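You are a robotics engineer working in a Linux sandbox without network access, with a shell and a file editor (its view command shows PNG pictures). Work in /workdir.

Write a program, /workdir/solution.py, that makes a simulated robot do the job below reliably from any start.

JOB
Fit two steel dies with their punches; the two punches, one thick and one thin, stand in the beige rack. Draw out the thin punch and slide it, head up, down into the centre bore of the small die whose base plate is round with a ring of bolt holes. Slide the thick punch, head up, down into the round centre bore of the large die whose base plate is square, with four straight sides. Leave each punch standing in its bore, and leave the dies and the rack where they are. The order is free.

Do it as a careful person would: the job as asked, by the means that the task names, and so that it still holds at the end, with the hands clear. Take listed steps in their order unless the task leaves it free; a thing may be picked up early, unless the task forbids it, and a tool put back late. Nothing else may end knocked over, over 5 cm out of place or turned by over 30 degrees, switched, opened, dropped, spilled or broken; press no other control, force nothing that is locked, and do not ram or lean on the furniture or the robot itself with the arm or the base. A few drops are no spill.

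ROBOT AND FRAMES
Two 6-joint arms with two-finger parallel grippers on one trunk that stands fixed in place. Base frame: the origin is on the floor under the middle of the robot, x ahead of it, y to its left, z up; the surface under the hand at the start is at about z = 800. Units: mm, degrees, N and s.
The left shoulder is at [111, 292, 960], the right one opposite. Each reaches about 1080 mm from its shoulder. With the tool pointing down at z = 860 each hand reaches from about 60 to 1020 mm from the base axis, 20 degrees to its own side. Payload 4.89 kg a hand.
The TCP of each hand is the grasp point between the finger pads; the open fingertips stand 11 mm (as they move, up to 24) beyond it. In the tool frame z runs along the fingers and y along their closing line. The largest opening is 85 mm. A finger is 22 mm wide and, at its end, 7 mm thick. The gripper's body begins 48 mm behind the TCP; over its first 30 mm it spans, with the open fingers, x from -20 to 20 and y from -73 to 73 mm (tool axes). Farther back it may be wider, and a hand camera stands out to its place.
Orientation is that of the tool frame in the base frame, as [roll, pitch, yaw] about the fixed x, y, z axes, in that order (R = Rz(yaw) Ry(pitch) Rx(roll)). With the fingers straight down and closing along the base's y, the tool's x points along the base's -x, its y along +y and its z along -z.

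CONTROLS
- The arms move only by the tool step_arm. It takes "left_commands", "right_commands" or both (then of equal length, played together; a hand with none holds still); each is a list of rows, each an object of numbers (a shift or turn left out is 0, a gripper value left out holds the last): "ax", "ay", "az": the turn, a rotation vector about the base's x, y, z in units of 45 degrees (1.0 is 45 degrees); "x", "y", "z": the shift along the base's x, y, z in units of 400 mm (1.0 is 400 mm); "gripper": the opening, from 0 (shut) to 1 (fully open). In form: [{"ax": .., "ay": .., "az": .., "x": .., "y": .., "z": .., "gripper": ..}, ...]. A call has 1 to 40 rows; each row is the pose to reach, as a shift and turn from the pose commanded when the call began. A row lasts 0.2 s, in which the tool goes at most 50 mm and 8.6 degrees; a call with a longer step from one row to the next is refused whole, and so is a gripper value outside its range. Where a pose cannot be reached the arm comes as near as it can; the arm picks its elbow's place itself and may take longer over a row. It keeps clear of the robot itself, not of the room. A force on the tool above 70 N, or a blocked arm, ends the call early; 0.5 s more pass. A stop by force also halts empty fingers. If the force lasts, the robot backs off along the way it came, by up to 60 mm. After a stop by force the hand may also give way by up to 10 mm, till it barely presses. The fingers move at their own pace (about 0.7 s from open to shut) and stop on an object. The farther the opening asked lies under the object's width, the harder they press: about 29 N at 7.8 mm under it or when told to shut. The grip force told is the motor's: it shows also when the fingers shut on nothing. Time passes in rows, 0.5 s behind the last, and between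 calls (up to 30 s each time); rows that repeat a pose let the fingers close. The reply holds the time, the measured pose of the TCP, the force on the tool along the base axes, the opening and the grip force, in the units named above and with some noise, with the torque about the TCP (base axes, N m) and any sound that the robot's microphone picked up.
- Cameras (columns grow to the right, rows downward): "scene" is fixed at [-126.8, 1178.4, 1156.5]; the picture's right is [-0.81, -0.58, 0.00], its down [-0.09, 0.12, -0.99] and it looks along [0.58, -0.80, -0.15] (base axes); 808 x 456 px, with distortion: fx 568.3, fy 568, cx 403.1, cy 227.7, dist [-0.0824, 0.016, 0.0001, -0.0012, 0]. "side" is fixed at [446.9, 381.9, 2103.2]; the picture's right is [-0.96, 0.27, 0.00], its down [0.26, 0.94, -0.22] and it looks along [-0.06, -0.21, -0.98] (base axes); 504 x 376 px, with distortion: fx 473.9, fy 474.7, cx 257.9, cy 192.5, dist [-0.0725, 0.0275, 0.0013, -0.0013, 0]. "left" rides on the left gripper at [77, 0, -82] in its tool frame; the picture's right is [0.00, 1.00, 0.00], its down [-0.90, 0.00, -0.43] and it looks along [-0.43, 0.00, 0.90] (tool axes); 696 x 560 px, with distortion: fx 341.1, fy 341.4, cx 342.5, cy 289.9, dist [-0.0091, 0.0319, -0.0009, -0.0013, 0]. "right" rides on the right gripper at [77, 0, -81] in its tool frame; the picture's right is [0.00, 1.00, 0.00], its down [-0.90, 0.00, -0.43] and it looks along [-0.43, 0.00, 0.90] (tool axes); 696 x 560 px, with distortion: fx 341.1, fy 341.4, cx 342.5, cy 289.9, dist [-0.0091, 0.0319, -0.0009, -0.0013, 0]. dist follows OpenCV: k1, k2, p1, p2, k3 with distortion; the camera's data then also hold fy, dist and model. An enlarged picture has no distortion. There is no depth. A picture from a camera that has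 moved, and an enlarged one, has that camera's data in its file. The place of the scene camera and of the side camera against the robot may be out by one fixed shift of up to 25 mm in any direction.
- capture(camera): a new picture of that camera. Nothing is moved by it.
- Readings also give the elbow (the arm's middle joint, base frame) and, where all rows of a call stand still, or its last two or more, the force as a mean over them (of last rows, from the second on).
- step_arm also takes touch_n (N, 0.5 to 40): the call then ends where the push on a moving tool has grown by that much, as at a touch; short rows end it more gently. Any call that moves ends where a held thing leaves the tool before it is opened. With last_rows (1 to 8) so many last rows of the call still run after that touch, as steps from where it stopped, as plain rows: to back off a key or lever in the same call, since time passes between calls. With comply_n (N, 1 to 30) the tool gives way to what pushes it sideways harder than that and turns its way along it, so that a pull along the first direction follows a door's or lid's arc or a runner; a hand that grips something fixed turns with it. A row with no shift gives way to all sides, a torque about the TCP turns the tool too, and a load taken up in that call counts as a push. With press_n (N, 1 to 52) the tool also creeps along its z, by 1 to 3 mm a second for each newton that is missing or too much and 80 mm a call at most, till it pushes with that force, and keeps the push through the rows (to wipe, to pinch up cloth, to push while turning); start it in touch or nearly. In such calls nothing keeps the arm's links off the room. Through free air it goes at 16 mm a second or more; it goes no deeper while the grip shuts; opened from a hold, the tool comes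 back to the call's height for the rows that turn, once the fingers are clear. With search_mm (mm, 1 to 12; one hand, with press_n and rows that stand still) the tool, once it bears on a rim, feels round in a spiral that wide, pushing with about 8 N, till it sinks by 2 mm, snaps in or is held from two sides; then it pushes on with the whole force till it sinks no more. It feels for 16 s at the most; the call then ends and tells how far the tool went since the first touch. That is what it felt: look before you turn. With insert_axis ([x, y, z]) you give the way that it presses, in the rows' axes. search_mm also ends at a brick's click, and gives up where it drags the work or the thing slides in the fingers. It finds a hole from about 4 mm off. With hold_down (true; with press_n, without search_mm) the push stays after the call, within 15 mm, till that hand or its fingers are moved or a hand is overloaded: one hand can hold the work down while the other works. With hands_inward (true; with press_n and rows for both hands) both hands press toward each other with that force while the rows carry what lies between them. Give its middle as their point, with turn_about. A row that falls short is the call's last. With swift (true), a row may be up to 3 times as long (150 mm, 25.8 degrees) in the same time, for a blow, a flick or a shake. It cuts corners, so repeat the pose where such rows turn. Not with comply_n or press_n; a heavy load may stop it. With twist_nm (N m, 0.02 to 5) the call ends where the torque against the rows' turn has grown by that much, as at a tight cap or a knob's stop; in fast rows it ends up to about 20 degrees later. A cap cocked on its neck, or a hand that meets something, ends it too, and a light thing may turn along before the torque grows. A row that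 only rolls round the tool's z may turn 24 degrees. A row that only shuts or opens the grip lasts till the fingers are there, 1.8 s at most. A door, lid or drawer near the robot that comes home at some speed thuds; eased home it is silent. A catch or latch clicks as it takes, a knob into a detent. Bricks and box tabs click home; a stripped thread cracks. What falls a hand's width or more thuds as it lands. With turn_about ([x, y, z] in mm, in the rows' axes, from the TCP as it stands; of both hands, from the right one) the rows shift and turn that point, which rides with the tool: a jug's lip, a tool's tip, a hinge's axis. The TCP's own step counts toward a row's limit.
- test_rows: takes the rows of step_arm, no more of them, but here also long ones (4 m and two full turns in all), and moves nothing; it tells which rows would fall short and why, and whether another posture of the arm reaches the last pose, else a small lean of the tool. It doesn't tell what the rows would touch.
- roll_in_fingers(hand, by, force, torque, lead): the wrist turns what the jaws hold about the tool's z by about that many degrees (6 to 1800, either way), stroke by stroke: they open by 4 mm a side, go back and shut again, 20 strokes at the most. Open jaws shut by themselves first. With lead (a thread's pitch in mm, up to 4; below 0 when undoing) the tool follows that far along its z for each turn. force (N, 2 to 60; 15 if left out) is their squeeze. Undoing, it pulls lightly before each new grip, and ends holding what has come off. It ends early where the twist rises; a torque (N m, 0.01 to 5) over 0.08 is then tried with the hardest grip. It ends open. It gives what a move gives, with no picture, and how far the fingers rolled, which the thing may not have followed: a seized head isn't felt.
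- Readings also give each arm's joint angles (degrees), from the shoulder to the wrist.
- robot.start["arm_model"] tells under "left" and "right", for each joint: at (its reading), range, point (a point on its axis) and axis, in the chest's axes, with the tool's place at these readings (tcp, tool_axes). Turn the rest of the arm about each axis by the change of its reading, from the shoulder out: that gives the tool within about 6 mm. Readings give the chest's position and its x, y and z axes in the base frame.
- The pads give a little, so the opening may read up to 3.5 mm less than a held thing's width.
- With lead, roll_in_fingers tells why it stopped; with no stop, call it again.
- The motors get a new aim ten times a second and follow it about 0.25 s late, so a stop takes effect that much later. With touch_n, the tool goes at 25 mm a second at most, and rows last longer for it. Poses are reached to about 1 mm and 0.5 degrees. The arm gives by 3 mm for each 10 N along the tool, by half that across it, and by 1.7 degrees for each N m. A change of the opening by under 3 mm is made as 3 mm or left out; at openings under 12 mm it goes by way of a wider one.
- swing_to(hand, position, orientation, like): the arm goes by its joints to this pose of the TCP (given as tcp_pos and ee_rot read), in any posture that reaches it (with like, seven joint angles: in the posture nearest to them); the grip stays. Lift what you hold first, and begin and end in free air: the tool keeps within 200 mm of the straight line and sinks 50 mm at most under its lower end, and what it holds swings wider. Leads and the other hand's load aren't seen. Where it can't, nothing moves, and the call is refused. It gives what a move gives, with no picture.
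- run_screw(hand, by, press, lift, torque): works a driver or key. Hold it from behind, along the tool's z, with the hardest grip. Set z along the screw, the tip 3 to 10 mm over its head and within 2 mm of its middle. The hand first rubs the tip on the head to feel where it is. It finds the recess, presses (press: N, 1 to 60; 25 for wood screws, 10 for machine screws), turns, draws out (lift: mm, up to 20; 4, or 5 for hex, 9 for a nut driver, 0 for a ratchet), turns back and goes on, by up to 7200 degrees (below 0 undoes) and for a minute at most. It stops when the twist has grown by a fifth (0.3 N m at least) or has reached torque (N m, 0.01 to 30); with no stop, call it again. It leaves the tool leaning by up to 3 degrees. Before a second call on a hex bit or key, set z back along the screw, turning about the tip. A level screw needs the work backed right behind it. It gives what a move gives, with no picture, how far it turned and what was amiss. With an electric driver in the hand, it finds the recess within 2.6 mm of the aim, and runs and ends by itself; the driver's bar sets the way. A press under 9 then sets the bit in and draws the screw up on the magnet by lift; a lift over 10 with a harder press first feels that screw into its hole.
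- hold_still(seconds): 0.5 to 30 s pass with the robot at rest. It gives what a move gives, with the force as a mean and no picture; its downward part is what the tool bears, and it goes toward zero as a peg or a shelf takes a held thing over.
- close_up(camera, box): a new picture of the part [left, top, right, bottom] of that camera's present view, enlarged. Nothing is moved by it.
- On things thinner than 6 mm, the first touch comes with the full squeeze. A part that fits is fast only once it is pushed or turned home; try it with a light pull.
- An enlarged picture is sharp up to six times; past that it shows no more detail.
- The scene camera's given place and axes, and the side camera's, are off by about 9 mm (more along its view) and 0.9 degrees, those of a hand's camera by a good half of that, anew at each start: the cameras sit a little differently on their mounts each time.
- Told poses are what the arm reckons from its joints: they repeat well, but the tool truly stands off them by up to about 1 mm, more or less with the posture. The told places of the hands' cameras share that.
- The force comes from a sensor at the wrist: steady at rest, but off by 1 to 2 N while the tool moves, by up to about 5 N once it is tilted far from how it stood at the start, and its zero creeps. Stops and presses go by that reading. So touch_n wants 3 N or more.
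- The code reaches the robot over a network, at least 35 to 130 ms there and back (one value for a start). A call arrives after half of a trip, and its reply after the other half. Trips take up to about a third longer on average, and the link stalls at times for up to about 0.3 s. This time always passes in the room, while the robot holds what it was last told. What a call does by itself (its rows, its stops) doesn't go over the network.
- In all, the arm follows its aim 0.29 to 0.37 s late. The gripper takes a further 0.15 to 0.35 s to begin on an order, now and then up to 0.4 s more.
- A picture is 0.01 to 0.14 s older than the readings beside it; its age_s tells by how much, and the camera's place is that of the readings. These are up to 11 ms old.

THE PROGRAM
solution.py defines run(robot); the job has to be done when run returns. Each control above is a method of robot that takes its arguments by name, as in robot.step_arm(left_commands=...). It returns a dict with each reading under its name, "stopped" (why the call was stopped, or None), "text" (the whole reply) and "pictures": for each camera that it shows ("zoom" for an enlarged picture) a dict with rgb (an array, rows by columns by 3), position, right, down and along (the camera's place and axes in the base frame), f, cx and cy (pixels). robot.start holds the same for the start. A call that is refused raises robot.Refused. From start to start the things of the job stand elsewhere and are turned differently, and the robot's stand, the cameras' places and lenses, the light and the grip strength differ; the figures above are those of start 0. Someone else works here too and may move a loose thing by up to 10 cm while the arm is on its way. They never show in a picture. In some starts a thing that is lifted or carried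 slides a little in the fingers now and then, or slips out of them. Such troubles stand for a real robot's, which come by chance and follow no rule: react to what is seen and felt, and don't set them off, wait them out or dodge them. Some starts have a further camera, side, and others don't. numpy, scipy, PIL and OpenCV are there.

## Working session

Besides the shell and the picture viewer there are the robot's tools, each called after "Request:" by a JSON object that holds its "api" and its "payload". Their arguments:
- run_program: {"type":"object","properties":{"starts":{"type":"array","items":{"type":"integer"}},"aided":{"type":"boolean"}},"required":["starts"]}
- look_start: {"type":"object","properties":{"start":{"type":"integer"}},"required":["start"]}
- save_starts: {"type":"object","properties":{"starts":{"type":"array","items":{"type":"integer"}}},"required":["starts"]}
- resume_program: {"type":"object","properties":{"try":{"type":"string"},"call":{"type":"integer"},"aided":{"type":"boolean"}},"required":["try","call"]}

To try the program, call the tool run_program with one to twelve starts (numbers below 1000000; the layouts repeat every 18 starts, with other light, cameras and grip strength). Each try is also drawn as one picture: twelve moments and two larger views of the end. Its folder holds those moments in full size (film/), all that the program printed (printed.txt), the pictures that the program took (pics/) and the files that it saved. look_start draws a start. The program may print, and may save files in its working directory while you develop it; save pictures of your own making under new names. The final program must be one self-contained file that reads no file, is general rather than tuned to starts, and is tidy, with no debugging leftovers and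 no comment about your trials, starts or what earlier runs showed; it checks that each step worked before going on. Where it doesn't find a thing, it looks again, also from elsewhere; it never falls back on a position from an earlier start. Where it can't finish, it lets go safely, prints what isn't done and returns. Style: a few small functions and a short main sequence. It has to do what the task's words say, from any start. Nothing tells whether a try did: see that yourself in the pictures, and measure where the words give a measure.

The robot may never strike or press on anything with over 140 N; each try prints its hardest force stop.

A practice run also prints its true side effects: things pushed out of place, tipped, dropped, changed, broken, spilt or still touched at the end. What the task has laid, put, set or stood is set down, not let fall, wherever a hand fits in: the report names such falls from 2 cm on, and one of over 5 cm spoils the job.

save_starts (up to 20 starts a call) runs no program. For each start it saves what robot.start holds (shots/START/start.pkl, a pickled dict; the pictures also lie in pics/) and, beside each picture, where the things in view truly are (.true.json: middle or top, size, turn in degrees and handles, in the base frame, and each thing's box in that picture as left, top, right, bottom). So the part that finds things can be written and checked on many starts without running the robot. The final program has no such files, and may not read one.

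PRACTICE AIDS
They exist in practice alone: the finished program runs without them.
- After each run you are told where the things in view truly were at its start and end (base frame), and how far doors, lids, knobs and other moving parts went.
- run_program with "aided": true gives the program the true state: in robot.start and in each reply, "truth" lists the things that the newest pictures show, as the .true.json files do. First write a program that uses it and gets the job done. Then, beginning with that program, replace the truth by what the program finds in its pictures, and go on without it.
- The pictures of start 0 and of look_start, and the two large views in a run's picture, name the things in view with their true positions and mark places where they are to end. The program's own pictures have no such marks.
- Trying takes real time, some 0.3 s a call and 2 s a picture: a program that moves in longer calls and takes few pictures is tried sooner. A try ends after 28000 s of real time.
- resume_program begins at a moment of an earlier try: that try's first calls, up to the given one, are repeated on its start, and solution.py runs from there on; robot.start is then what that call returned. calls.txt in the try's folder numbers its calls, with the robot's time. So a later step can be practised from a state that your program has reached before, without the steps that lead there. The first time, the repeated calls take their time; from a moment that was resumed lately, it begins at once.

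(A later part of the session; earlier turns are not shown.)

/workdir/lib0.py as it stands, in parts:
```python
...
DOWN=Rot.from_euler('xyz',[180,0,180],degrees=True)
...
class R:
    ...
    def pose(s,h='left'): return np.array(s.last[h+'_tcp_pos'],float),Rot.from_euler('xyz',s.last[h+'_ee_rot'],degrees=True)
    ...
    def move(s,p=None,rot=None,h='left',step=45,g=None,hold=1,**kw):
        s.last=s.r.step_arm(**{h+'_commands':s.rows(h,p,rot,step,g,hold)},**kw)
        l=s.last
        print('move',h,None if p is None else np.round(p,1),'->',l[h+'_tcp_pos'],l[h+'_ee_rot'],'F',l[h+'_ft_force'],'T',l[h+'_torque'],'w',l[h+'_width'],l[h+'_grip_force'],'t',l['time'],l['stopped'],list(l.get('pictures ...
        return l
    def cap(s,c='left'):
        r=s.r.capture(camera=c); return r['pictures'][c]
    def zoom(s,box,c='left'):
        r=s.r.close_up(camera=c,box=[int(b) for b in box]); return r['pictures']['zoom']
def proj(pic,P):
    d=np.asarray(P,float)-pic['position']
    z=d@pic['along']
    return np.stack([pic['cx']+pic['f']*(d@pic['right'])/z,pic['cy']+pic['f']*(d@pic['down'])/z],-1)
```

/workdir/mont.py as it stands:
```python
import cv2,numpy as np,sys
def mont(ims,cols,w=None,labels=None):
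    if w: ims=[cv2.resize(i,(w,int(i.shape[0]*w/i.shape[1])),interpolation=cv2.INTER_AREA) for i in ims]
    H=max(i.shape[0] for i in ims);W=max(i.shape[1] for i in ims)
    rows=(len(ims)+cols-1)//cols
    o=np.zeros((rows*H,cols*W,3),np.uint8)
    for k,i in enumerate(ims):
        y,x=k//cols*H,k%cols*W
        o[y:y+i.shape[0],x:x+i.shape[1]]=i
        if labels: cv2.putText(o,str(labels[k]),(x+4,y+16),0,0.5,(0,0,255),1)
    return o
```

View /workdir/view/a.png

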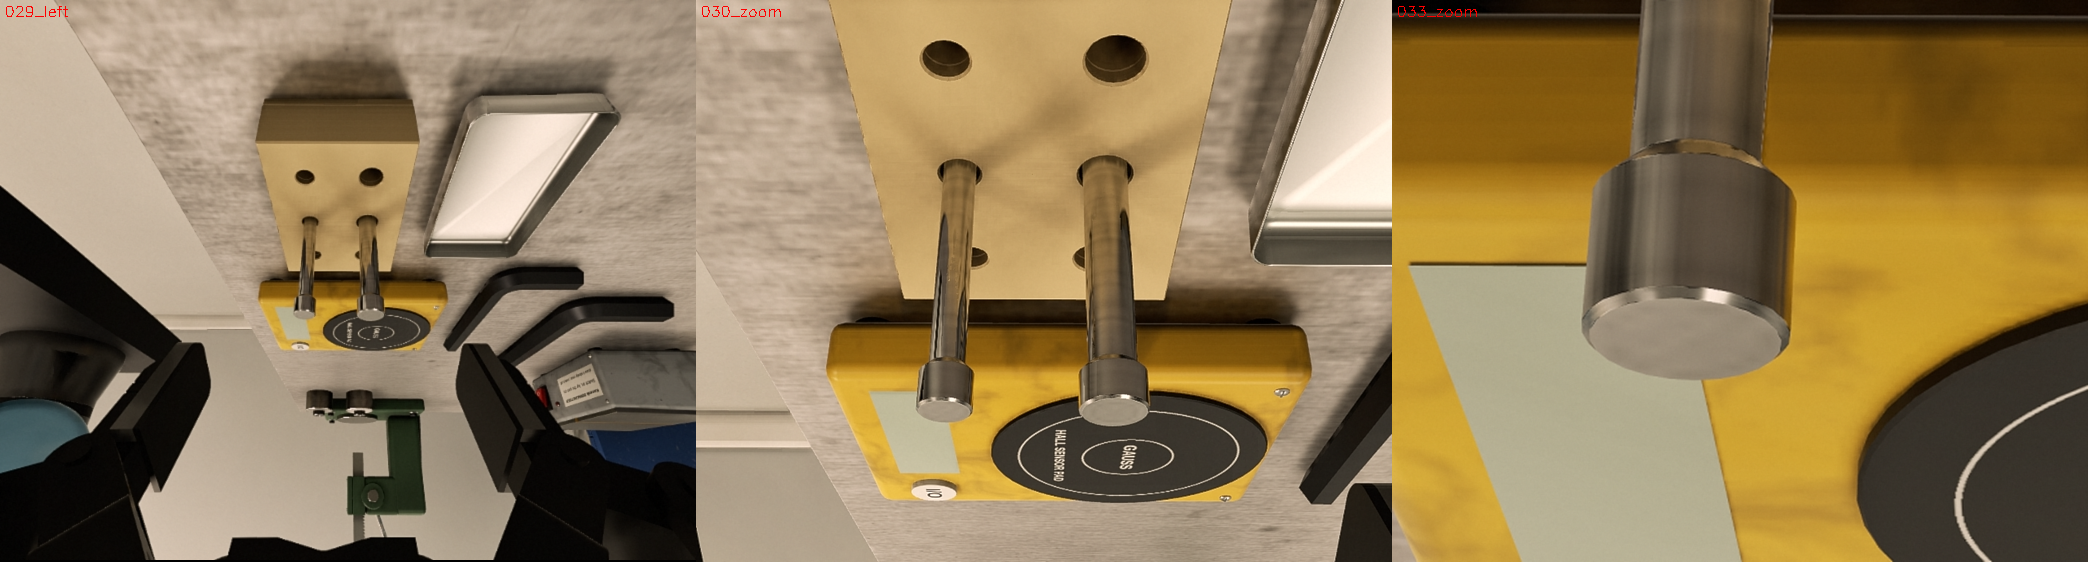

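```bash
cd /workdir; cat lib0.py > solution.py; cat >> solution.py <<'E'
def run(robot):
    r=R(robot)
    T={t['name']:t for t in robot.start['truth']}
    r.move([400,-400,1150],DOWN,h='right')
    def zoomat(P,half,c='left',pic=None):
        pic=r.cap(c); u,v=proj(pic,P)
        z=r.zoom([u-half,v-half,u+half,v+half],c)
    for pn,bn,z,gz in(('thick punch','19b-410 die bore',856,875),('thin punch','19b-110 die bore',844,896)):
        P=np.array(T[pn]['centre']);B=np.array(T[bn]['top']);B[2]=z
        r.move([P[0],P[1],1000],DOWN,g=40)
        r.move([P[0],P[1],gz],DOWN,step=25)
        r.move([P[0],P[1],gz],DOWN,g=0,hold=6)
        zoomat([P[0],P[1],gz-10],130)
        r.move([P[0],P[1],gz+40],DOWN,step=8)
        r.move([P[0],P[1],gz+140],DOWN)
        L=gz-806
        if pn[:5]=='thick':
            r.move([P[0],P[1]-140,gz+140-30],Rot.from_euler('z',90,degrees=True)*Rot.from_euler('y',-80,degrees=True)*DOWN,h='right',g=85) if 0 else None
        r.move([B[0],B[1],gz+140],DOWN)
        r.move([B[0],B[1],z+L+30],DOWN)
        zoomat([B[0],B[1],z+30],40)
        r.move([B[0],B[1],z+L+4],DOWN)
        zoomat([B[0],B[1],z+4],40)
        for dz in (-2,-6,-15,-30,-42):
            r.move([B[0],B[1],z+L+dz],DOWN,step=5,touch_n=6)
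            if r.last['stopped']: 
                print(r.last['text'])
                r.last=robot.step_arm(left_commands=[{}]*3,press_n=10,search_mm=3); print(r.last['text'])
        zoomat([B[0],B[1],z+4],100)
        r.move(None,None,g=40,hold=5)
        r.move([B[0],B[1],1000],DOWN)
        zoomat([B[0],B[1],z+20],60)
E
```

```text
(no output)
```

Request:
{"api": "run_program", "payload": {"starts": [0], "aided": true}}

```text
start 0: the program ran to its end; ended at 56 s after 51 calls; force stops 0; side effects: none; picture: runs/003_start0/film.png
truly, at the start (base frame, mm): thin punch middle [462.0, -80.0, 853.0], turned -90.0 degrees; 19b-110 die bore top [448.0, 187.0, 800.0], turned -113.0 degrees; thick punch middle [498.0, -80.0, 853.0], turned -90.0 degrees; 19b-410 die bore top [556.0, 396.0, 800.0], turned 178.0 degrees; square-flanged die middle [556.0, 382.0, 828.0], turned 176.0 degrees; punch rack middle [480.0, -80.0, 818.0], turned -90.0 degrees; small parts tray middle [585.0, -80.0, 810.0], turned -90.0 degrees; field meter middle [492.0, -270.0, 816.0], turned -90.0 degrees; hex die insert middle [762.0, 335.0, 806.0], turned -90.0 degrees; small hex key middle [665.0, -275.0, 809.0], turned -90.0 degrees; field meter's power key middle [430.0, -316.0, 832.0], slid to -0.0 (shut 0.0, open 2.0); large hex die lock screw middle [827.0, 318.0, 844.0], turned to 0.0 degrees (shut 0.0, open 360.0); large hex die middle [827.0, 318.0, 831.0], turned -93.0 degrees; small hex-bored die middle [894.0, 474.0, 822.0], turned -96.0 degrees; stub punch bag middle [724.0, 110.0, 837.0], turned -90.0 degrees; large hex key middle [778.0, -355.0, 812.0], turned -90.0 degrees
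truly, at the end (base frame, mm): thin punch middle [447.0, 187.0, 847.0], turned -89.0 degrees; 19b-110 die bore top [448.0, 187.0, 800.0], turned -113.0 degrees; thick punch middle [556.0, 396.0, 847.0], turned -81.0 degrees; 19b-410 die bore top [556.0, 396.0, 800.0], turned 178.0 degrees; round-flanged die middle [457.0, 182.0, 822.0], turned -118.0 degrees; square-flanged die middle [556.0, 382.0, 828.0], turned 176.0 degrees; punch rack middle [480.0, -80.0, 818.0], turned -90.0 degrees; field meter's power key middle [430.0, -316.0, 832.0], slid to -0.0 (shut 0.0, open 2.0); stub punch bag middle [724.0, 110.0, 837.0], turned -90.0 degrees; small parts tray middle [585.0, -80.0, 810.0], turned -90.0 degrees; field meter middle [492.0, -270.0, 816.0], turned -90.0 degrees; large hex-bored die middle [782.0, 186.0, 828.0], turned -92.0 degrees; hex die insert middle [762.0, 335.0, 806.0], turned -90.0 degrees; labelled insert pack middle [808.0, 109.0, 824.0], turned -90.0 degrees; punch blank bag middle [839.0, 43.0, 840.0], turned -90.0 degrees; large hex die lock screw middle [827.0, 318.0, 844.0], turned to 0.0 degrees (shut 0.0, open 360.0)
truly, parts that move: field meter's power key slides from 0 (shut) to 2 (open) mm: -0 at the start, -0 to -0 on the way, -0 at the end; large hex die lock screw turns from 0 (shut) to 360 (open) degrees: 0 at the start, 0 to 0 on the way, 0 at the end
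556.5, 395.7, 883.1] [179.6, -0.3, 179.9] F [0.6, -0.6, -0.5] T [0.1, 0.1, 0.01] w 12.1 28.6 t 25.8 None []
move left None -> [556.5, 395.7, 883.1] [179.6, -0.3, 179.9] F [0.4, -0.7, 0.4] T [0.1, 0.06, 0.01] w 39.8 0.0 t 28.2 None []
move left [ 556.  396. 1000.] -> [555.1, 395.6, 999.8] [-179.9, 0.2, 179.9] F [-0.2, -0.2, -0.8] T [0.04, -0.03, -0.01] w 39.8 0.0 t 29.6 None []
move left [ 462.  -80. 1000.] -> [462.3, -79.7, 999.6] [180.0, 0.2, 179.9] F [-0.2, 0.5, -0.4] T [-0.07, -0.02, 0.0] w 39.8 0.0 t 32.9 None []
move left [462. -80. 896.] -> [462.6, -79.7, 896.3] [-179.9, 0.2, 179.9] F [0.1, 0.1, -0.3] T [0.0, 0.01, 0.02] w 39.8 0.0 t 34.7 None []
move left [462. -80. 896.] -> [461.8, -80.2, 896.4] [180.0, -0.5, -179.6] F [-0.2, -0.8, -0.3] T [0.09, -0.01, 0.0] w 11.7 28.5 t 36.8 None []
move left [462. -80. 936.] -> [461.8, -80.2, 935.2] [180.0, 0.1, 179.9] F [0.1, -0.5, -0.8] T [0.07, 0.02, -0.01] w 11.7 28.8 t 38.9 None []
move left [ 462.  -80. 1036.] -> [461.8, -80.1, 1036.4] [180.0, 0.1, 179.9] F [-0.1, 0.0, -0.9] T [0.02, -0.02, 0.0] w 11.7 29.0 t 40.4 None []
move left [ 448.  187. 1036.] -> [448.2, 187.4, 1036.0] [179.9, 0.1, 179.9] F [-0.3, 0.1, -0.9] T [-0.01, -0.05, 0.01] w 11.7 29.5 t 42.5 None []
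move left [448. 187. 964.] -> [448.1, 186.5, 964.3] [179.9, 0.0, 179.9] F [-0.2, -0.1, -0.5] T [0.02, -0.02, 0.02] w 11.7 28.7 t 43.7 None []
move left [448. 187. 938.] -> [447.7, 187.3, 937.5] [179.9, 0.0, 179.9] F [0.3, 0.3, -0.3] T [-0.03, 0.06, 0.01] w 11.7 29.0 t 45.0 None []
move left [448. 187. 932.] -> [448.1, 186.4, 932.3] [179.8, -0.1, -179.6] F [-0.4, 0.4, -0.7] T [0.01, -0.03, 0.02] w 11.7 29.1 t 46.4 None []
move left [448. 187. 928.] -> [448.4, 187.6, 927.9] [-179.7, 0.2, 179.9] F [0.0, -0.7, -0.8] T [0.03, 0.05, 0.02] w 11.7 28.8 t 47.5 None []
move left [448. 187. 919.] -> [448.2, 187.0, 919.3] [-180.0, -0.3, 179.9] F [0.3, 0.2, -0.3] T [0.04, -0.02, 0.01] w 11.7 29.1 t 48.8 None []
move left [448. 187. 904.] -> [448.0, 187.1, 904.1] [-179.8, 0.4, 179.9] F [-0.1, 0.1, -0.8] T [-0.01, -0.01, 0.01] w 11.7 28.6 t 50.4 None []
move left [448. 187. 892.] -> [447.6, 186.4, 891.3] [-180.0, -0.3, -179.6] F [0.6, 0.7, -0.3] T [0.04, -0.1, 0.01] w 11.7 29.2 t 51.9 None []
move left None -> [447.6, 186.4, 891.3] [-180.0, -0.3, -179.6] F [-0.2, 0.0, 0.1] T [0.01, -0.03, 0.01] w 40.2 0.0 t 54.5 None []
move left [ 448.  187. 1000.] -> [447.7, 187.8, 1000.5] [180.0, -0.2, 179.9] F [0.0, 0.1, -0.2] T [-0.01, 0.0, 0.0] w 40.2 0.1 t 56.0 None []
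```

```bash
cd /workdir; cat runs/003_start0/printed.txt | head -30; python3 -c "
from mont import *
import glob
L=sorted(glob.glob('runs/003_start0/pics/*zoom.png'))
cv2.imwrite('view/a.png',mont([cv2.imread(n) for n in L],4,500,[l[-12:] for l in L]))
"
```

```text
move right [ 400 -400 1150] -> [399.6, -399.8, 1150.3] [179.9, 0.0, 180.0] F [0.2, 0.3, 0.0] T [-0.02, 0.04, -0.01] w 85.0 0.1 t 2.3 None []
move left [ 498.  -80. 1000.] -> [497.3, -80.0, 999.8] [179.9, 0.0, -180.0] F [-0.1, 0.1, -0.2] T [-0.01, -0.01, 0.02] w 40.2 0.1 t 5.9 None []
move left [498. -80. 875.] -> [498.5, -79.7, 874.7] [-179.9, 0.0, -179.9] F [0.0, -0.1, -0.2] T [0.01, 0.0, 0.01] w 40.2 0.1 t 7.8 None []
move left [498. -80. 875.] -> [497.7, -80.1, 875.6] [-179.9, 0.0, -179.9] F [-0.5, 0.0, 0.3] T [-0.04, 0.0, 0.0] w 12.1 28.1 t 9.9 None []
move left [498. -80. 915.] -> [497.9, -79.9, 914.5] [-179.9, 0.0, -179.9] F [0.0, 0.1, -1.2] T [0.0, 0.0, 0.0] w 12.1 28.3 t 11.9 None []
move left [ 498.  -80. 1015.] -> [498.1, -80.2, 1015.0] [179.8, -0.1, 179.6] F [-0.1, -0.1, -1.2] T [0.01, -0.01, -0.01] w 12.1 28.6 t 13.4 None []
move left [ 556.  396. 1015.] -> [556.1, 396.4, 1015.0] [180.0, 0.1, 179.9] F [0.0, 0.1, -0.7] T [0.0, 0.01, 0.01] w 12.1 28.7 t 16.5 None []
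move left [556. 396. 955.] -> [555.5, 395.8, 955.2] [180.0, 0.1, 179.9] F [-0.2, 0.2, -1.0] T [-0.01, -0.01, 0.01] w 12.1 28.6 t 17.7 None []
move left [556. 396. 929.] -> [556.4, 396.4, 928.9] [-180.0, 0.1, -179.6] F [-0.3, 0.0, -0.7] T [0.0, -0.05, 0.02] w 12.1 28.0 t 19.0 None []
move left [556. 396. 923.] -> [556.4, 395.2, 923.3] [180.0, 0.0, 179.9] F [-0.5, -0.2, -1.0] T [0.08, -0.01, 0.02] w 12.1 27.8 t 20.4 None []
move left [556. 396. 919.] -> [555.8, 396.2, 919.1] [180.0, 0.1, 179.9] F [-0.2, -0.1, -0.7] T [0.02, -0.04, 0.02] w 12.1 28.0 t 21.5 None []
move left [556. 396. 910.] -> [555.8, 396.2, 909.6] [180.0, 0.1, 179.9] F [0.2, 0.2, -0.7] T [0.0, 0.03, 0.02] w 12.1 28.7 t 22.8 None []
move left [556. 396. 895.] -> [556.0, 396.2, 895.4] [-179.7, -0.4, -179.6] F [-0.1, 0.0, -0.7] T [0.01, -0.02, 0.02] w 12.1 28.4 t 24.3 None []
move left [556. 396. 883.] -> [556.5, 395.7, 883.1] [179.6, -0.3, 179.9] F [0.6, -0.6, -0.5] T [0.1, 0.1, 0.01] w 12.1 28.6 t 25.8 None []
move left None -> [556.5, 395.7, 883.1] [179.6, -0.3, 179.9] F [0.4, -0.7, 0.4] T [0.1, 0.06, 0.01] w 39.8 0.0 t 28.2 None []
move left [ 556.  396. 1000.] -> [555.1, 395.6, 999.8] [-179.9, 0.2, 179.9] F [-0.2, -0.2, -0.8] T [0.04, -0.03, -0.01] w 39.8 0.0 t 29.6 None []
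move left [ 462.  -80. 1000.] -> [462.3, -79.7, 999.6] [180.0, 0.2, 179.9] F [-0.2, 0.5, -0.4] T [-0.07, -0.02, 0.0] w 39.8 0.0 t 32.9 None []
move left [462. -80. 896.] -> [462.6, -79.7, 896.3] [-179.9, 0.2, 179.9] F [0.1, 0.1, -0.3] T [0.0, 0.01, 0.02] w 39.8 0.0 t 34.7 None []
move left [462. -80. 896.] -> [461.8, -80.2, 896.4] [180.0, -0.5, -179.6] F [-0.2, -0.8, -0.3] T [0.09, -0.01, 0.0] w 11.7 28.5 t 36.8 None []
move left [462. -80. 936.] -> [461.8, -80.2, 935.2] [180.0, 0.1, 179.9] F [0.1, -0.5, -0.8] T [0.07, 0.02, -0.01] w 11.7 28.8 t 38.9 None []
move left [ 462.  -80. 1036.] -> [461.8, -80.1, 1036.4] [180.0, 0.1, 179.9] F [-0.1, 0.0, -0.9] T [0.02, -0.02, 0.0] w 11.7 29.0 t 40.4 None []
move left [ 448.  187. 1036.] -> [448.2, 187.4, 1036.0] [179.9, 0.1, 179.9] F [-0.3, 0.1, -0.9] T [-0.01, -0.05, 0.01] w 11.7 29.5 t 42.5 None []
move left [448. 187. 964.] -> [448.1, 186.5, 964.3] [179.9, 0.0, 179.9] F [-0.2, -0.1, -0.5] T [0.02, -0.02, 0.02] w 11.7 28.7 t 43.7 None []
move left [448. 187. 938.] -> [447.7, 187.3, 937.5] [179.9, 0.0, 179.9] F [0.3, 0.3, -0.3] T [-0.03, 0.06, 0.01] w 11.7 29.0 t 45.0 None []
move left [448. 187. 932.] -> [448.1, 186.4, 932.3] [179.8, -0.1, -179.6] F [-0.4, 0.4, -0.7] T [0.01, -0.03, 0.02] w 11.7 29.1 t 46.4 None []
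move left [448. 187. 928.] -> [448.4, 187.6, 927.9] [-179.7, 0.2, 179.9] F [0.0, -0.7, -0.8] T [0.03, 0.05, 0.02] w 11.7 28.8 t 47.5 None []
move left [448. 187. 919.] -> [448.2, 187.0, 919.3] [-180.0, -0.3, 179.9] F [0.3, 0.2, -0.3] T [0.04, -0.02, 0.01] w 11.7 29.1 t 48.8 None []
move left [448. 187. 904.] -> [448.0, 187.1, 904.1] [-179.8, 0.4, 179.9] F [-0.1, 0.1, -0.8] T [-0.01, -0.01, 0.01] w 11.7 28.6 t 50.4 None []
move left [448. 187. 892.] -> [447.6, 186.4, 891.3] [-180.0, -0.3, -179.6] F [0.6, 0.7, -0.3] T [0.04, -0.1, 0.01] w 11.7 29.2 t 51.9 None []
move left None -> [447.6, 186.4, 891.3] [-180.0, -0.3, -179.6] F [-0.2, 0.0, 0.1] T [0.01, -0.03, 0.01] w 40.2 0.0 t 54.5 None []
```

View /workdir/view/a.png

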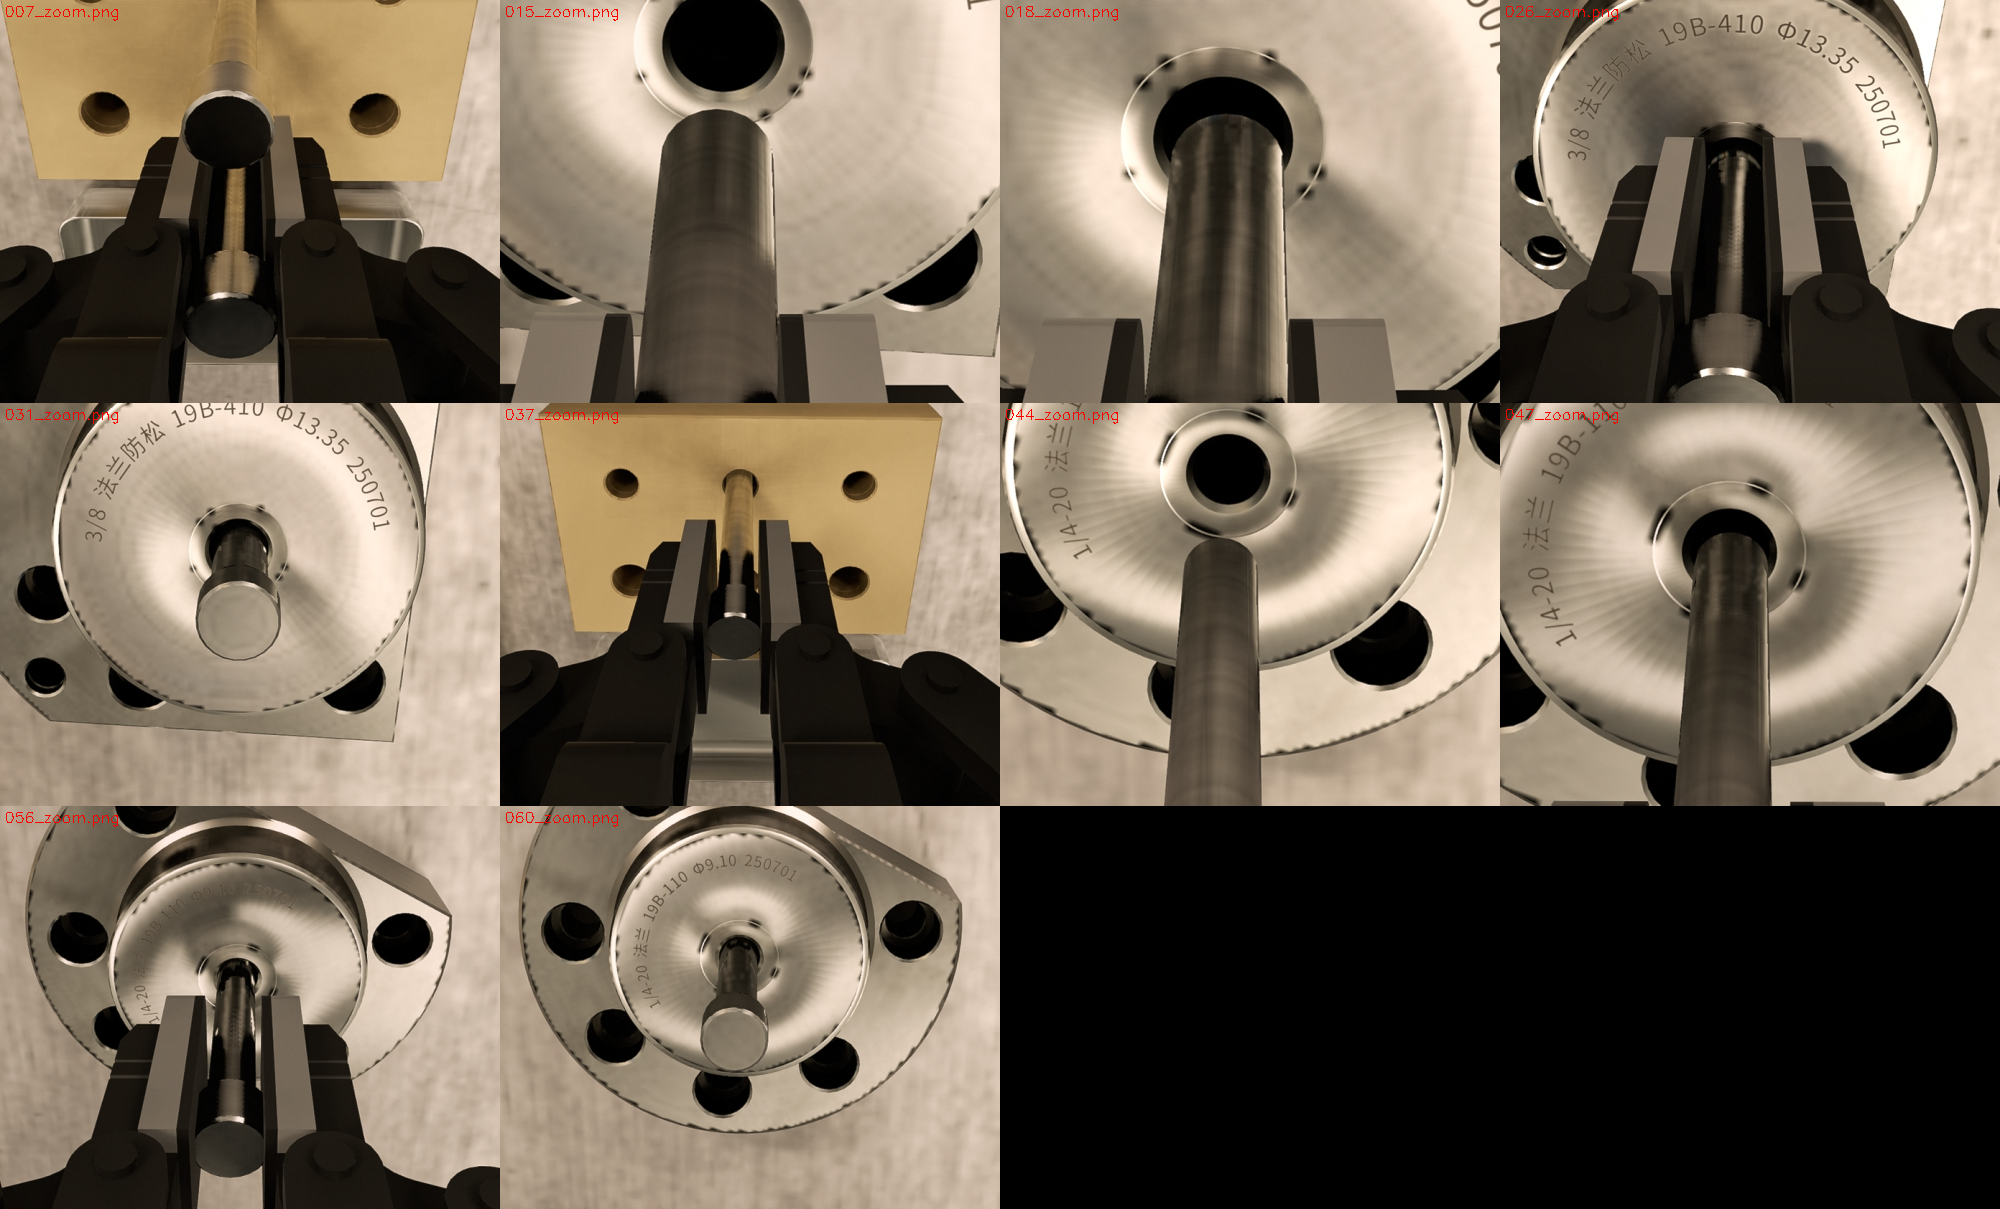

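```bash
cd /workdir; cat lib0.py > solution.py; cat >> solution.py <<'E'
import json
def run(robot):
    r=R(robot); T={}; log=[]
    KEY=('thin punch','thick punch','19b-410 die bore','19b-110 die bore','punch rack','square-flanged die','round-flanged die')
    def upd(rep,tag):
        s=''
        for t in rep['truth']:
            if t['name'] in KEY:
                o=T.get(t['name']); p=t.get('centre',t.get('top'))
                if o is None or o.get('centre',o.get('top'))!=p or o.get('tilt')!=t.get('tilt'): s+=f" | {t['name']} {p} yaw {t['yaw']} tilt {t.get('tilt')}"
                T[t['name']]=t
        print('   TRUTH',tag,s)
    def cap(tag,c='left'):
        rep=robot.capture(camera=c); upd(rep,tag)
        pic=dict(rep['pictures'][c]); pic['rgb']=None
        log.append(dict(tag=tag,pic=pic,T=dict(T),tcp=r.last['left_tcp_pos'],rot=r.last['left_ee_rot']))
        return rep['pictures'][c]
    upd(robot.start,'start')
    r.move([380,-460,1170],DOWN,h='right')
    r.move([450,150,1150],DOWN); cap('survey')
    for pn,bn,z in(('thin punch','19b-110 die bore',844),('thick punch','19b-410 die bore',856)):
        gz=875
        for k in range(3):
            P=np.array(T[pn]['centre'])
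            r.move([P[0],P[1],1000],DOWN,g=40); cap('above rack')
            if np.allclose(P,T[pn]['centre'],atol=1.1): break
        r.move([P[0],P[1],gz],DOWN,step=25,touch_n=10)
        r.move(None,None,g=0,hold=6)
        r.move([P[0],P[1],gz+40],DOWN,step=10)
        r.move([P[0],P[1],gz+110],DOWN); cap('lifted')
        for k in range(3):
            B=np.array(T[bn]['top']);B[2]=z
            r.move([B[0],B[1],gz+110],DOWN); 
            if r.last['stopped']: print(r.last['text']); cap('lost','scene')
            cap('above die')
            if np.allclose(B[:2],T[bn]['top'][:2],atol=1.1): break
        if r.last['left_width']<5: continue
        off=np.array(T[pn]['centre'])-r.pose()[0]; print('   OFFSET',off)
        L=-off[2]+47.5
        r.move([B[0],B[1],z+L+6],DOWN)
        r.move([B[0],B[1],z+L-40],DOWN,step=5,touch_n=6)
        if r.last['stopped']: 
            print(r.last['text'])
            r.last=robot.step_arm(left_commands=[{}]*3,press_n=10,search_mm=3); print(r.last['text'])
        r.move(None,None,g=40,hold=5)
        r.move([B[0],B[1],1000],DOWN); cap('done')
    pickle.dump(log,open('log.pkl','wb'))
E
```

```text
(no output)
```

Request:
{"api": "run_program", "payload": {"starts": [1,2,3,4,5,6,7,8,9,10,11,12], "aided": true}}

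```text
start 1: the program ran to its end; ended at 57 s after 32 calls; force stops 0; side effects: none; picture: runs/004_start1/film.png
truly, at the start (base frame, mm): thin punch middle [362.0, -130.0, 853.0], turned -90.0 degrees; 19b-110 die bore top [318.0, 18.0, 800.0], turned -129.0 degrees; thick punch middle [398.0, -130.0, 853.0], turned -90.0 degrees; 19b-410 die bore top [512.0, 266.0, 800.0], turned 102.0 degrees; square-flanged die middle [499.0, 262.0, 828.0], turned 101.0 degrees; hex die insert middle [662.0, 285.0, 806.0], turned -90.0 degrees; large hex die lock screw middle [727.0, 268.0, 844.0], turned to 0.0 degrees (shut 0.0, open 360.0); large hex-bored die middle [682.0, 136.0, 828.0], turned -92.0 degrees; large hex die middle [727.0, 268.0, 831.0], turned -93.0 degrees; small parts tray middle [485.0, -130.0, 810.0], turned -90.0 degrees; stub punch bag middle [624.0, 60.0, 837.0], turned -90.0 degrees; small hex key middle [564.0, -325.0, 809.0], turned -90.0 degrees; punch rack middle [380.0, -130.0, 818.0], turned -90.0 degrees; large hex-bored die middle [762.0, 140.0, 828.0], turned -92.0 degrees; field meter middle [392.0, -320.0, 816.0], turned -90.0 degrees; labelled insert pack middle [708.0, 59.0, 824.0], turned -90.0 degrees
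truly, at the end (base frame, mm): thin punch middle [318.0, 18.0, 847.0], turned -90.0 degrees; 19b-110 die bore top [318.0, 18.0, 800.0], turned -129.0 degrees; thick punch middle [512.0, 266.0, 847.0], turned -87.0 degrees; 19b-410 die bore top [512.0, 266.0, 800.0], turned 102.0 degrees; square-flanged die middle [499.0, 262.0, 828.0], turned 101.0 degrees; hex die insert middle [662.0, 285.0, 806.0], turned -90.0 degrees; large hex die lock screw middle [727.0, 268.0, 844.0], turned to 0.0 degrees (shut 0.0, open 360.0); large hex die middle [727.0, 268.0, 831.0], turned -93.0 degrees; large hex-bored die middle [682.0, 136.0, 828.0], turned -92.0 degrees; stub punch bag middle [624.0, 60.0, 837.0], turned -90.0 degrees; large hex-bored die middle [762.0, 140.0, 828.0], turned -92.0 degrees; labelled insert pack middle [708.0, 59.0, 824.0], turned -90.0 degrees; field meter's power key middle [330.0, -366.0, 832.0], slid to -0.0 (shut 0.0, open 2.0); round-flanged die middle [325.0, 11.0, 822.0], turned -135.0 degrees; small hex-bored die middle [794.0, 424.0, 822.0], turned -96.0 degrees; marker pen middle [834.0, 271.0, 805.0], turned -48.0 degrees
truly, parts that move: large hex die lock screw turns from 0 (shut) to 360 (open) degrees: 0 at the start, 0 to 0 on the way, 0 at the end; field meter's power key slides from 0 (shut) to 2 (open) mm: -0 at the start, -0 to -0 on the way, -0 at the end; carbide insert slides from 0 (shut) to 10 (open) mm: 0 at the start, 0 to 0 on the way, 0 at the end
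.0]
right_width: 85.2
right_grip_force: 0.1
right_joint angles: [-31.5, -26.8, 0.0, 106.1, 79.3, 90.1, -31.5]
right_elbow: [-99.8, -314.1, 1339.1]
left joints allow a turn about the tool's z of: [210.0, -130.0]
the left tool went since the first touch: [0.2, -0.9, -44.0]
chest position: [-0.1, -0.1, 960.2]
chest axes: [[1.0, 0.0, 0.0], [0.0, 1.0, 0.0], [0.0, 0.0, 1.0]]
stopped in row 3 (left hand): it sank and bears again, or is held from two sides; the commanded pose is now the measured one
move left None -> [318.5, 17.4, 869.3] [179.8, 0.0, -179.9] F [-0.3, 0.5, 0.4] T [-0.08, -0.04, 0.02] w 40.8 0.0 t 31.0 None []
move left [ 318.   18. 1000.] -> [318.3, 17.8, 1000.0] [179.8, 0.0, -179.9] F [0.4, -0.1, 0.0] T [0.01, 0.02, 0.0] w 40.8 0.1 t 32.5 None []
   TRUTH done  | thin punch [318.0, 18.0, 847.0] yaw -90.0 tilt 0
move left [ 398. -130. 1000.] -> [398.0, -130.1, 999.9] [-180.0, 0.0, -179.9] F [0.0, 0.7, 0.4] T [-0.1, 0.0, -0.01] w 40.5 0.1 t 34.3 None []
   TRUTH above rack 
move left [ 398. -130.  875.] -> [397.7, -130.3, 875.3] [-180.0, 0.0, -179.9] F [0.3, 0.4, 1.0] T [-0.07, 0.03, 0.02] w 40.5 0.0 t 40.3 None []
move left None -> [397.7, -130.3, 875.3] [180.0, 0.0, 179.6] F [0.5, 0.3, 0.8] T [-0.06, 0.07, 0.02] w 12.0 21.6 t 42.8 None []
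move left [ 398. -130.  915.] -> [397.5, -129.7, 914.6] [180.0, 0.0, -179.9] F [0.4, 0.7, -0.4] T [-0.09, 0.07, 0.0] w 12.0 21.2 t 44.6 None []
move left [ 398. -130.  985.] -> [398.2, -130.0, 985.2] [180.0, 0.0, -179.9] F [0.2, -0.2, -0.9] T [0.05, 0.0, 0.01] w 12.0 21.0 t 45.9 None []
   TRUTH lifted  | thick punch [398.0, -130.0, 961.0] yaw -89.0 tilt 0
move left [512. 266. 985.] -> [512.2, 265.8, 985.0] [180.0, 0.0, -179.9] F [-0.2, 0.3, -0.7] T [-0.06, -0.07, 0.01] w 12.0 21.8 t 48.9 None []
   TRUTH above die  | thick punch [513.0, 266.0, 961.0] yaw -89.0 tilt 0
   OFFSET [  0.8   0.2 -24. ]
move left [512.  266.  933.5] -> [511.3, 266.7, 933.6] [180.0, 0.0, -179.9] F [0.0, 1.0, -0.5] T [-0.12, 0.0, 0.02] w 12.0 21.5 t 50.3 None []
move left [512.  266.  887.5] -> [512.3, 265.6, 887.2] [180.0, 0.0, -179.9] F [0.0, 1.4, 0.0] T [-0.15, 0.02, 0.02] w 12.0 21.5 t 53.3 None []
move left None -> [512.3, 265.6, 887.2] [180.0, 0.0, 179.6] F [0.7, 0.9, 0.5] T [-0.14, 0.06, 0.02] w 39.5 0.1 t 55.8 None []
move left [ 512.  266. 1000.] -> [512.3, 266.1, 1000.4] [-180.0, 0.0, -179.9] F [-0.6, 0.4, -0.5] T [-0.06, -0.11, 0.02] w 39.5 0.0 t 57.3 None []
   TRUTH done  | thick punch [512.0, 266.0, 847.0] yaw -87.0 tilt 0

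start 2: the program ran to its end; ended at 55 s after 31 calls; force stops 0; side effects: none; picture: runs/004_start2/film.png
truly, at the start (base frame, mm): thin punch middle [362.0, -180.0, 853.0], turned -90.0 degrees; 19b-110 die bore top [337.0, 93.0, 800.0], turned 27.0 degrees; thick punch middle [398.0, -180.0, 853.0], turned -90.0 degrees; 19b-410 die bore top [494.0, 258.0, 800.0], turned -160.0 degrees; square-flanged die middle [499.0, 245.0, 828.0], turned -162.0 degrees; small parts tray middle [485.0, -180.0, 810.0], turned -90.0 degrees; hex die insert middle [662.0, 235.0, 806.0], turned -90.0 degrees; large hex die lock screw middle [727.0, 218.0, 844.0], turned to 0.0 degrees (shut 0.0, open 360.0); punch rack middle [380.0, -180.0, 818.0], turned -90.0 degrees; large hex die middle [727.0, 218.0, 831.0], turned -93.0 degrees; small hex key middle [565.0, -375.0, 809.0], turned -90.0 degrees; stub punch bag middle [624.0, 10.0, 837.0], turned -90.0 degrees; punch blank bag middle [739.0, -57.0, 840.0], turned -90.0 degrees; large hex-bored die middle [682.0, 86.0, 828.0], turned -92.0 degrees; field meter middle [392.0, -370.0, 816.0], turned -90.0 degrees; small hex-bored die middle [794.0, 374.0, 822.0], turned -96.0 degrees
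truly, at the end (base frame, mm): thin punch middle [337.0, 93.0, 847.0], turned -90.0 degrees; 19b-110 die bore top [337.0, 93.0, 800.0], turned 27.0 degrees; thick punch middle [494.0, 258.0, 847.0], turned -83.0 degrees; square-flanged die middle [499.0, 245.0, 828.0], turned -162.0 degrees; hex die insert middle [662.0, 235.0, 806.0], turned -90.0 degrees; large hex die lock screw middle [727.0, 218.0, 844.0], turned to 0.0 degrees (shut 0.0, open 360.0); round-flanged die middle [333.0, 102.0, 822.0], turned 21.0 degrees; large hex die middle [727.0, 218.0, 831.0], turned -93.0 degrees; large hex-bored die middle [682.0, 86.0, 828.0], turned -92.0 degrees; field meter's power key middle [330.0, -416.0, 832.0], slid to -0.0 (shut 0.0, open 2.0); stub punch bag middle [624.0, 10.0, 837.0], turned -90.0 degrees; large hex-bored die middle [762.0, 90.0, 828.0], turned -92.0 degrees; field meter middle [392.0, -370.0, 816.0], turned -90.0 degrees; small hex-bored die middle [794.0, 374.0, 822.0], turned -96.0 degrees; labelled insert pack middle [708.0, 9.0, 824.0], turned -90.0 degrees; marker pen middle [834.0, 221.0, 805.0], turned -48.0 degrees
truly, parts that move: large hex die lock screw turns from 0 (shut) to 360 (open) degrees: 0 at the start, 0 to 0 on the way, 0 at the end; field meter's power key slides from 0 (shut) to 2 (open) mm: -0 at the start, -0 to -0 on the way, -0 at the end
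 -> [336.9, 93.0, 985.4] [-180.0, 0.1, -180.0] F [0.2, -0.7, -0.1] T [0.08, 0.02, -0.01] w 9.2 27.2 t 21.3 None []
   TRUTH above die  | thin punch [337.0, 93.0, 963.0] yaw -90.0 tilt 0
   OFFSET [  0.1   0.  -22.4]
move left [337.   93.  919.9] -> [337.2, 92.7, 919.9] [-180.0, 0.1, -180.0] F [0.3, -0.2, 0.0] T [0.03, 0.06, 0.01] w 9.2 27.3 t 22.7 None []
move left [337.   93.  873.9] -> [337.0, 93.3, 873.9] [-180.0, 0.1, -180.0] F [0.7, -0.6, 0.7] T [0.07, 0.11, 0.01] w 9.2 27.2 t 25.6 None []
move left None -> [336.9, 93.3, 873.7] [-180.0, 0.1, -180.0] F [0.9, -0.7, 0.8] T [0.07, 0.13, 0.01] w 40.3 0.1 t 28.1 None []
move left [ 337.   93. 1000.] -> [337.2, 93.3, 1000.1] [-179.9, -0.2, 180.0] F [1.0, 0.0, 0.5] T [-0.02, 0.15, 0.0] w 40.3 0.1 t 29.6 None []
   TRUTH done  | thin punch [337.0, 93.0, 847.0] yaw -90.0 tilt 0
move left [ 398. -180. 1000.] -> [397.7, -180.6, 999.7] [180.0, -0.3, 180.0] F [0.1, -0.3, 0.0] T [0.03, 0.03, -0.01] w 40.3 0.1 t 32.0 None []
   TRUTH above rack 
move left [ 398. -180.  875.] -> [398.2, -179.4, 875.0] [-179.9, 0.2, 180.0] F [0.0, -0.7, 0.3] T [0.08, -0.01, 0.0] w 40.3 0.0 t 38.1 None []
move left None -> [398.1, -179.4, 875.0] [-179.9, 0.2, 180.0] F [0.0, -0.5, 0.2] T [0.07, 0.0, 0.01] w 12.0 27.4 t 40.8 None []
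move left [ 398. -180.  915.] -> [397.7, -180.3, 914.8] [-179.9, 0.2, 180.0] F [0.5, -0.4, -1.2] T [0.04, 0.07, 0.0] w 12.0 27.3 t 42.7 None []
move left [ 398. -180.  985.] -> [398.7, -179.5, 985.6] [-180.0, -0.3, -179.9] F [0.1, -0.4, -0.6] T [0.04, 0.03, -0.02] w 12.0 27.0 t 44.0 None []
   TRUTH lifted  | thick punch [399.0, -180.0, 964.0] yaw -90.0 tilt 1
move left [494. 258. 985.] -> [493.3, 257.5, 985.1] [180.0, 0.2, 180.0] F [0.6, -0.5, -1.2] T [0.04, 0.09, 0.01] w 12.0 27.8 t 47.0 None []
   TRUTH above die  | thick punch [493.0, 257.0, 963.0] yaw -90.0 tilt 0
   OFFSET [ -0.3  -0.5 -22.1]
move left [494.  258.  931.6] -> [494.2, 258.5, 931.0] [180.0, 0.0, -180.0] F [0.0, -0.2, 0.1] T [0.0, 0.01, 0.01] w 12.0 27.4 t 48.4 None []
move left [494.  258.  885.6] -> [494.1, 257.7, 885.8] [180.0, 0.0, -180.0] F [0.2, -0.1, -0.6] T [0.0, 0.04, 0.02] w 12.0 27.5 t 51.3 None []
move left None -> [494.1, 257.7, 885.8] [180.0, 0.0, -180.0] F [0.5, -0.2, 0.0] T [0.03, 0.08, 0.03] w 39.5 0.1 t 53.8 None []
move left [ 494.  258. 1000.] -> [493.7, 257.7, 999.9] [180.0, 0.0, -180.0] F [0.6, -0.3, 0.3] T [0.05, 0.11, -0.02] w 39.5 0.0 t 55.3 None []
   TRUTH done  | thick punch [494.0, 258.0, 847.0] yaw -83.0 tilt 0

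start 3: the program ran to its end; ended at 54 s after 31 calls; force stops 0; side effects: none; picture: runs/004_start3/film.png
truly, at the start (base frame, mm): thin punch middle [412.0, -130.0, 853.0], turned -90.0 degrees; 19b-110 die bore top [366.0, 133.0, 800.0], turned -80.0 degrees; thick punch middle [448.0, -130.0, 853.0], turned -90.0 degrees; 19b-410 die bore top [420.0, 300.0, 800.0], turned -38.0 degrees; small parts tray middle [535.0, -130.0, 810.0], turned -90.0 degrees; small hex key middle [614.0, -325.0, 809.0], turned -90.0 degrees; punch rack middle [430.0, -130.0, 818.0], turned -90.0 degrees; hex die insert middle [712.0, 285.0, 806.0], turned -90.0 degrees; square-flanged die middle [428.0, 311.0, 828.0], turned -39.0 degrees; large hex die lock screw middle [777.0, 268.0, 844.0], turned to 0.0 degrees (shut 0.0, open 360.0); large hex die middle [777.0, 268.0, 831.0], turned -93.0 degrees; field meter middle [442.0, -320.0, 816.0], turned -90.0 degrees; punch blank bag middle [789.0, -7.0, 840.0], turned -90.0 degrees; stub punch bag middle [674.0, 60.0, 837.0], turned -90.0 degrees; large hex key middle [728.0, -405.0, 812.0], turned -90.0 degrees; large hex-bored die middle [732.0, 136.0, 828.0], turned -92.0 degrees
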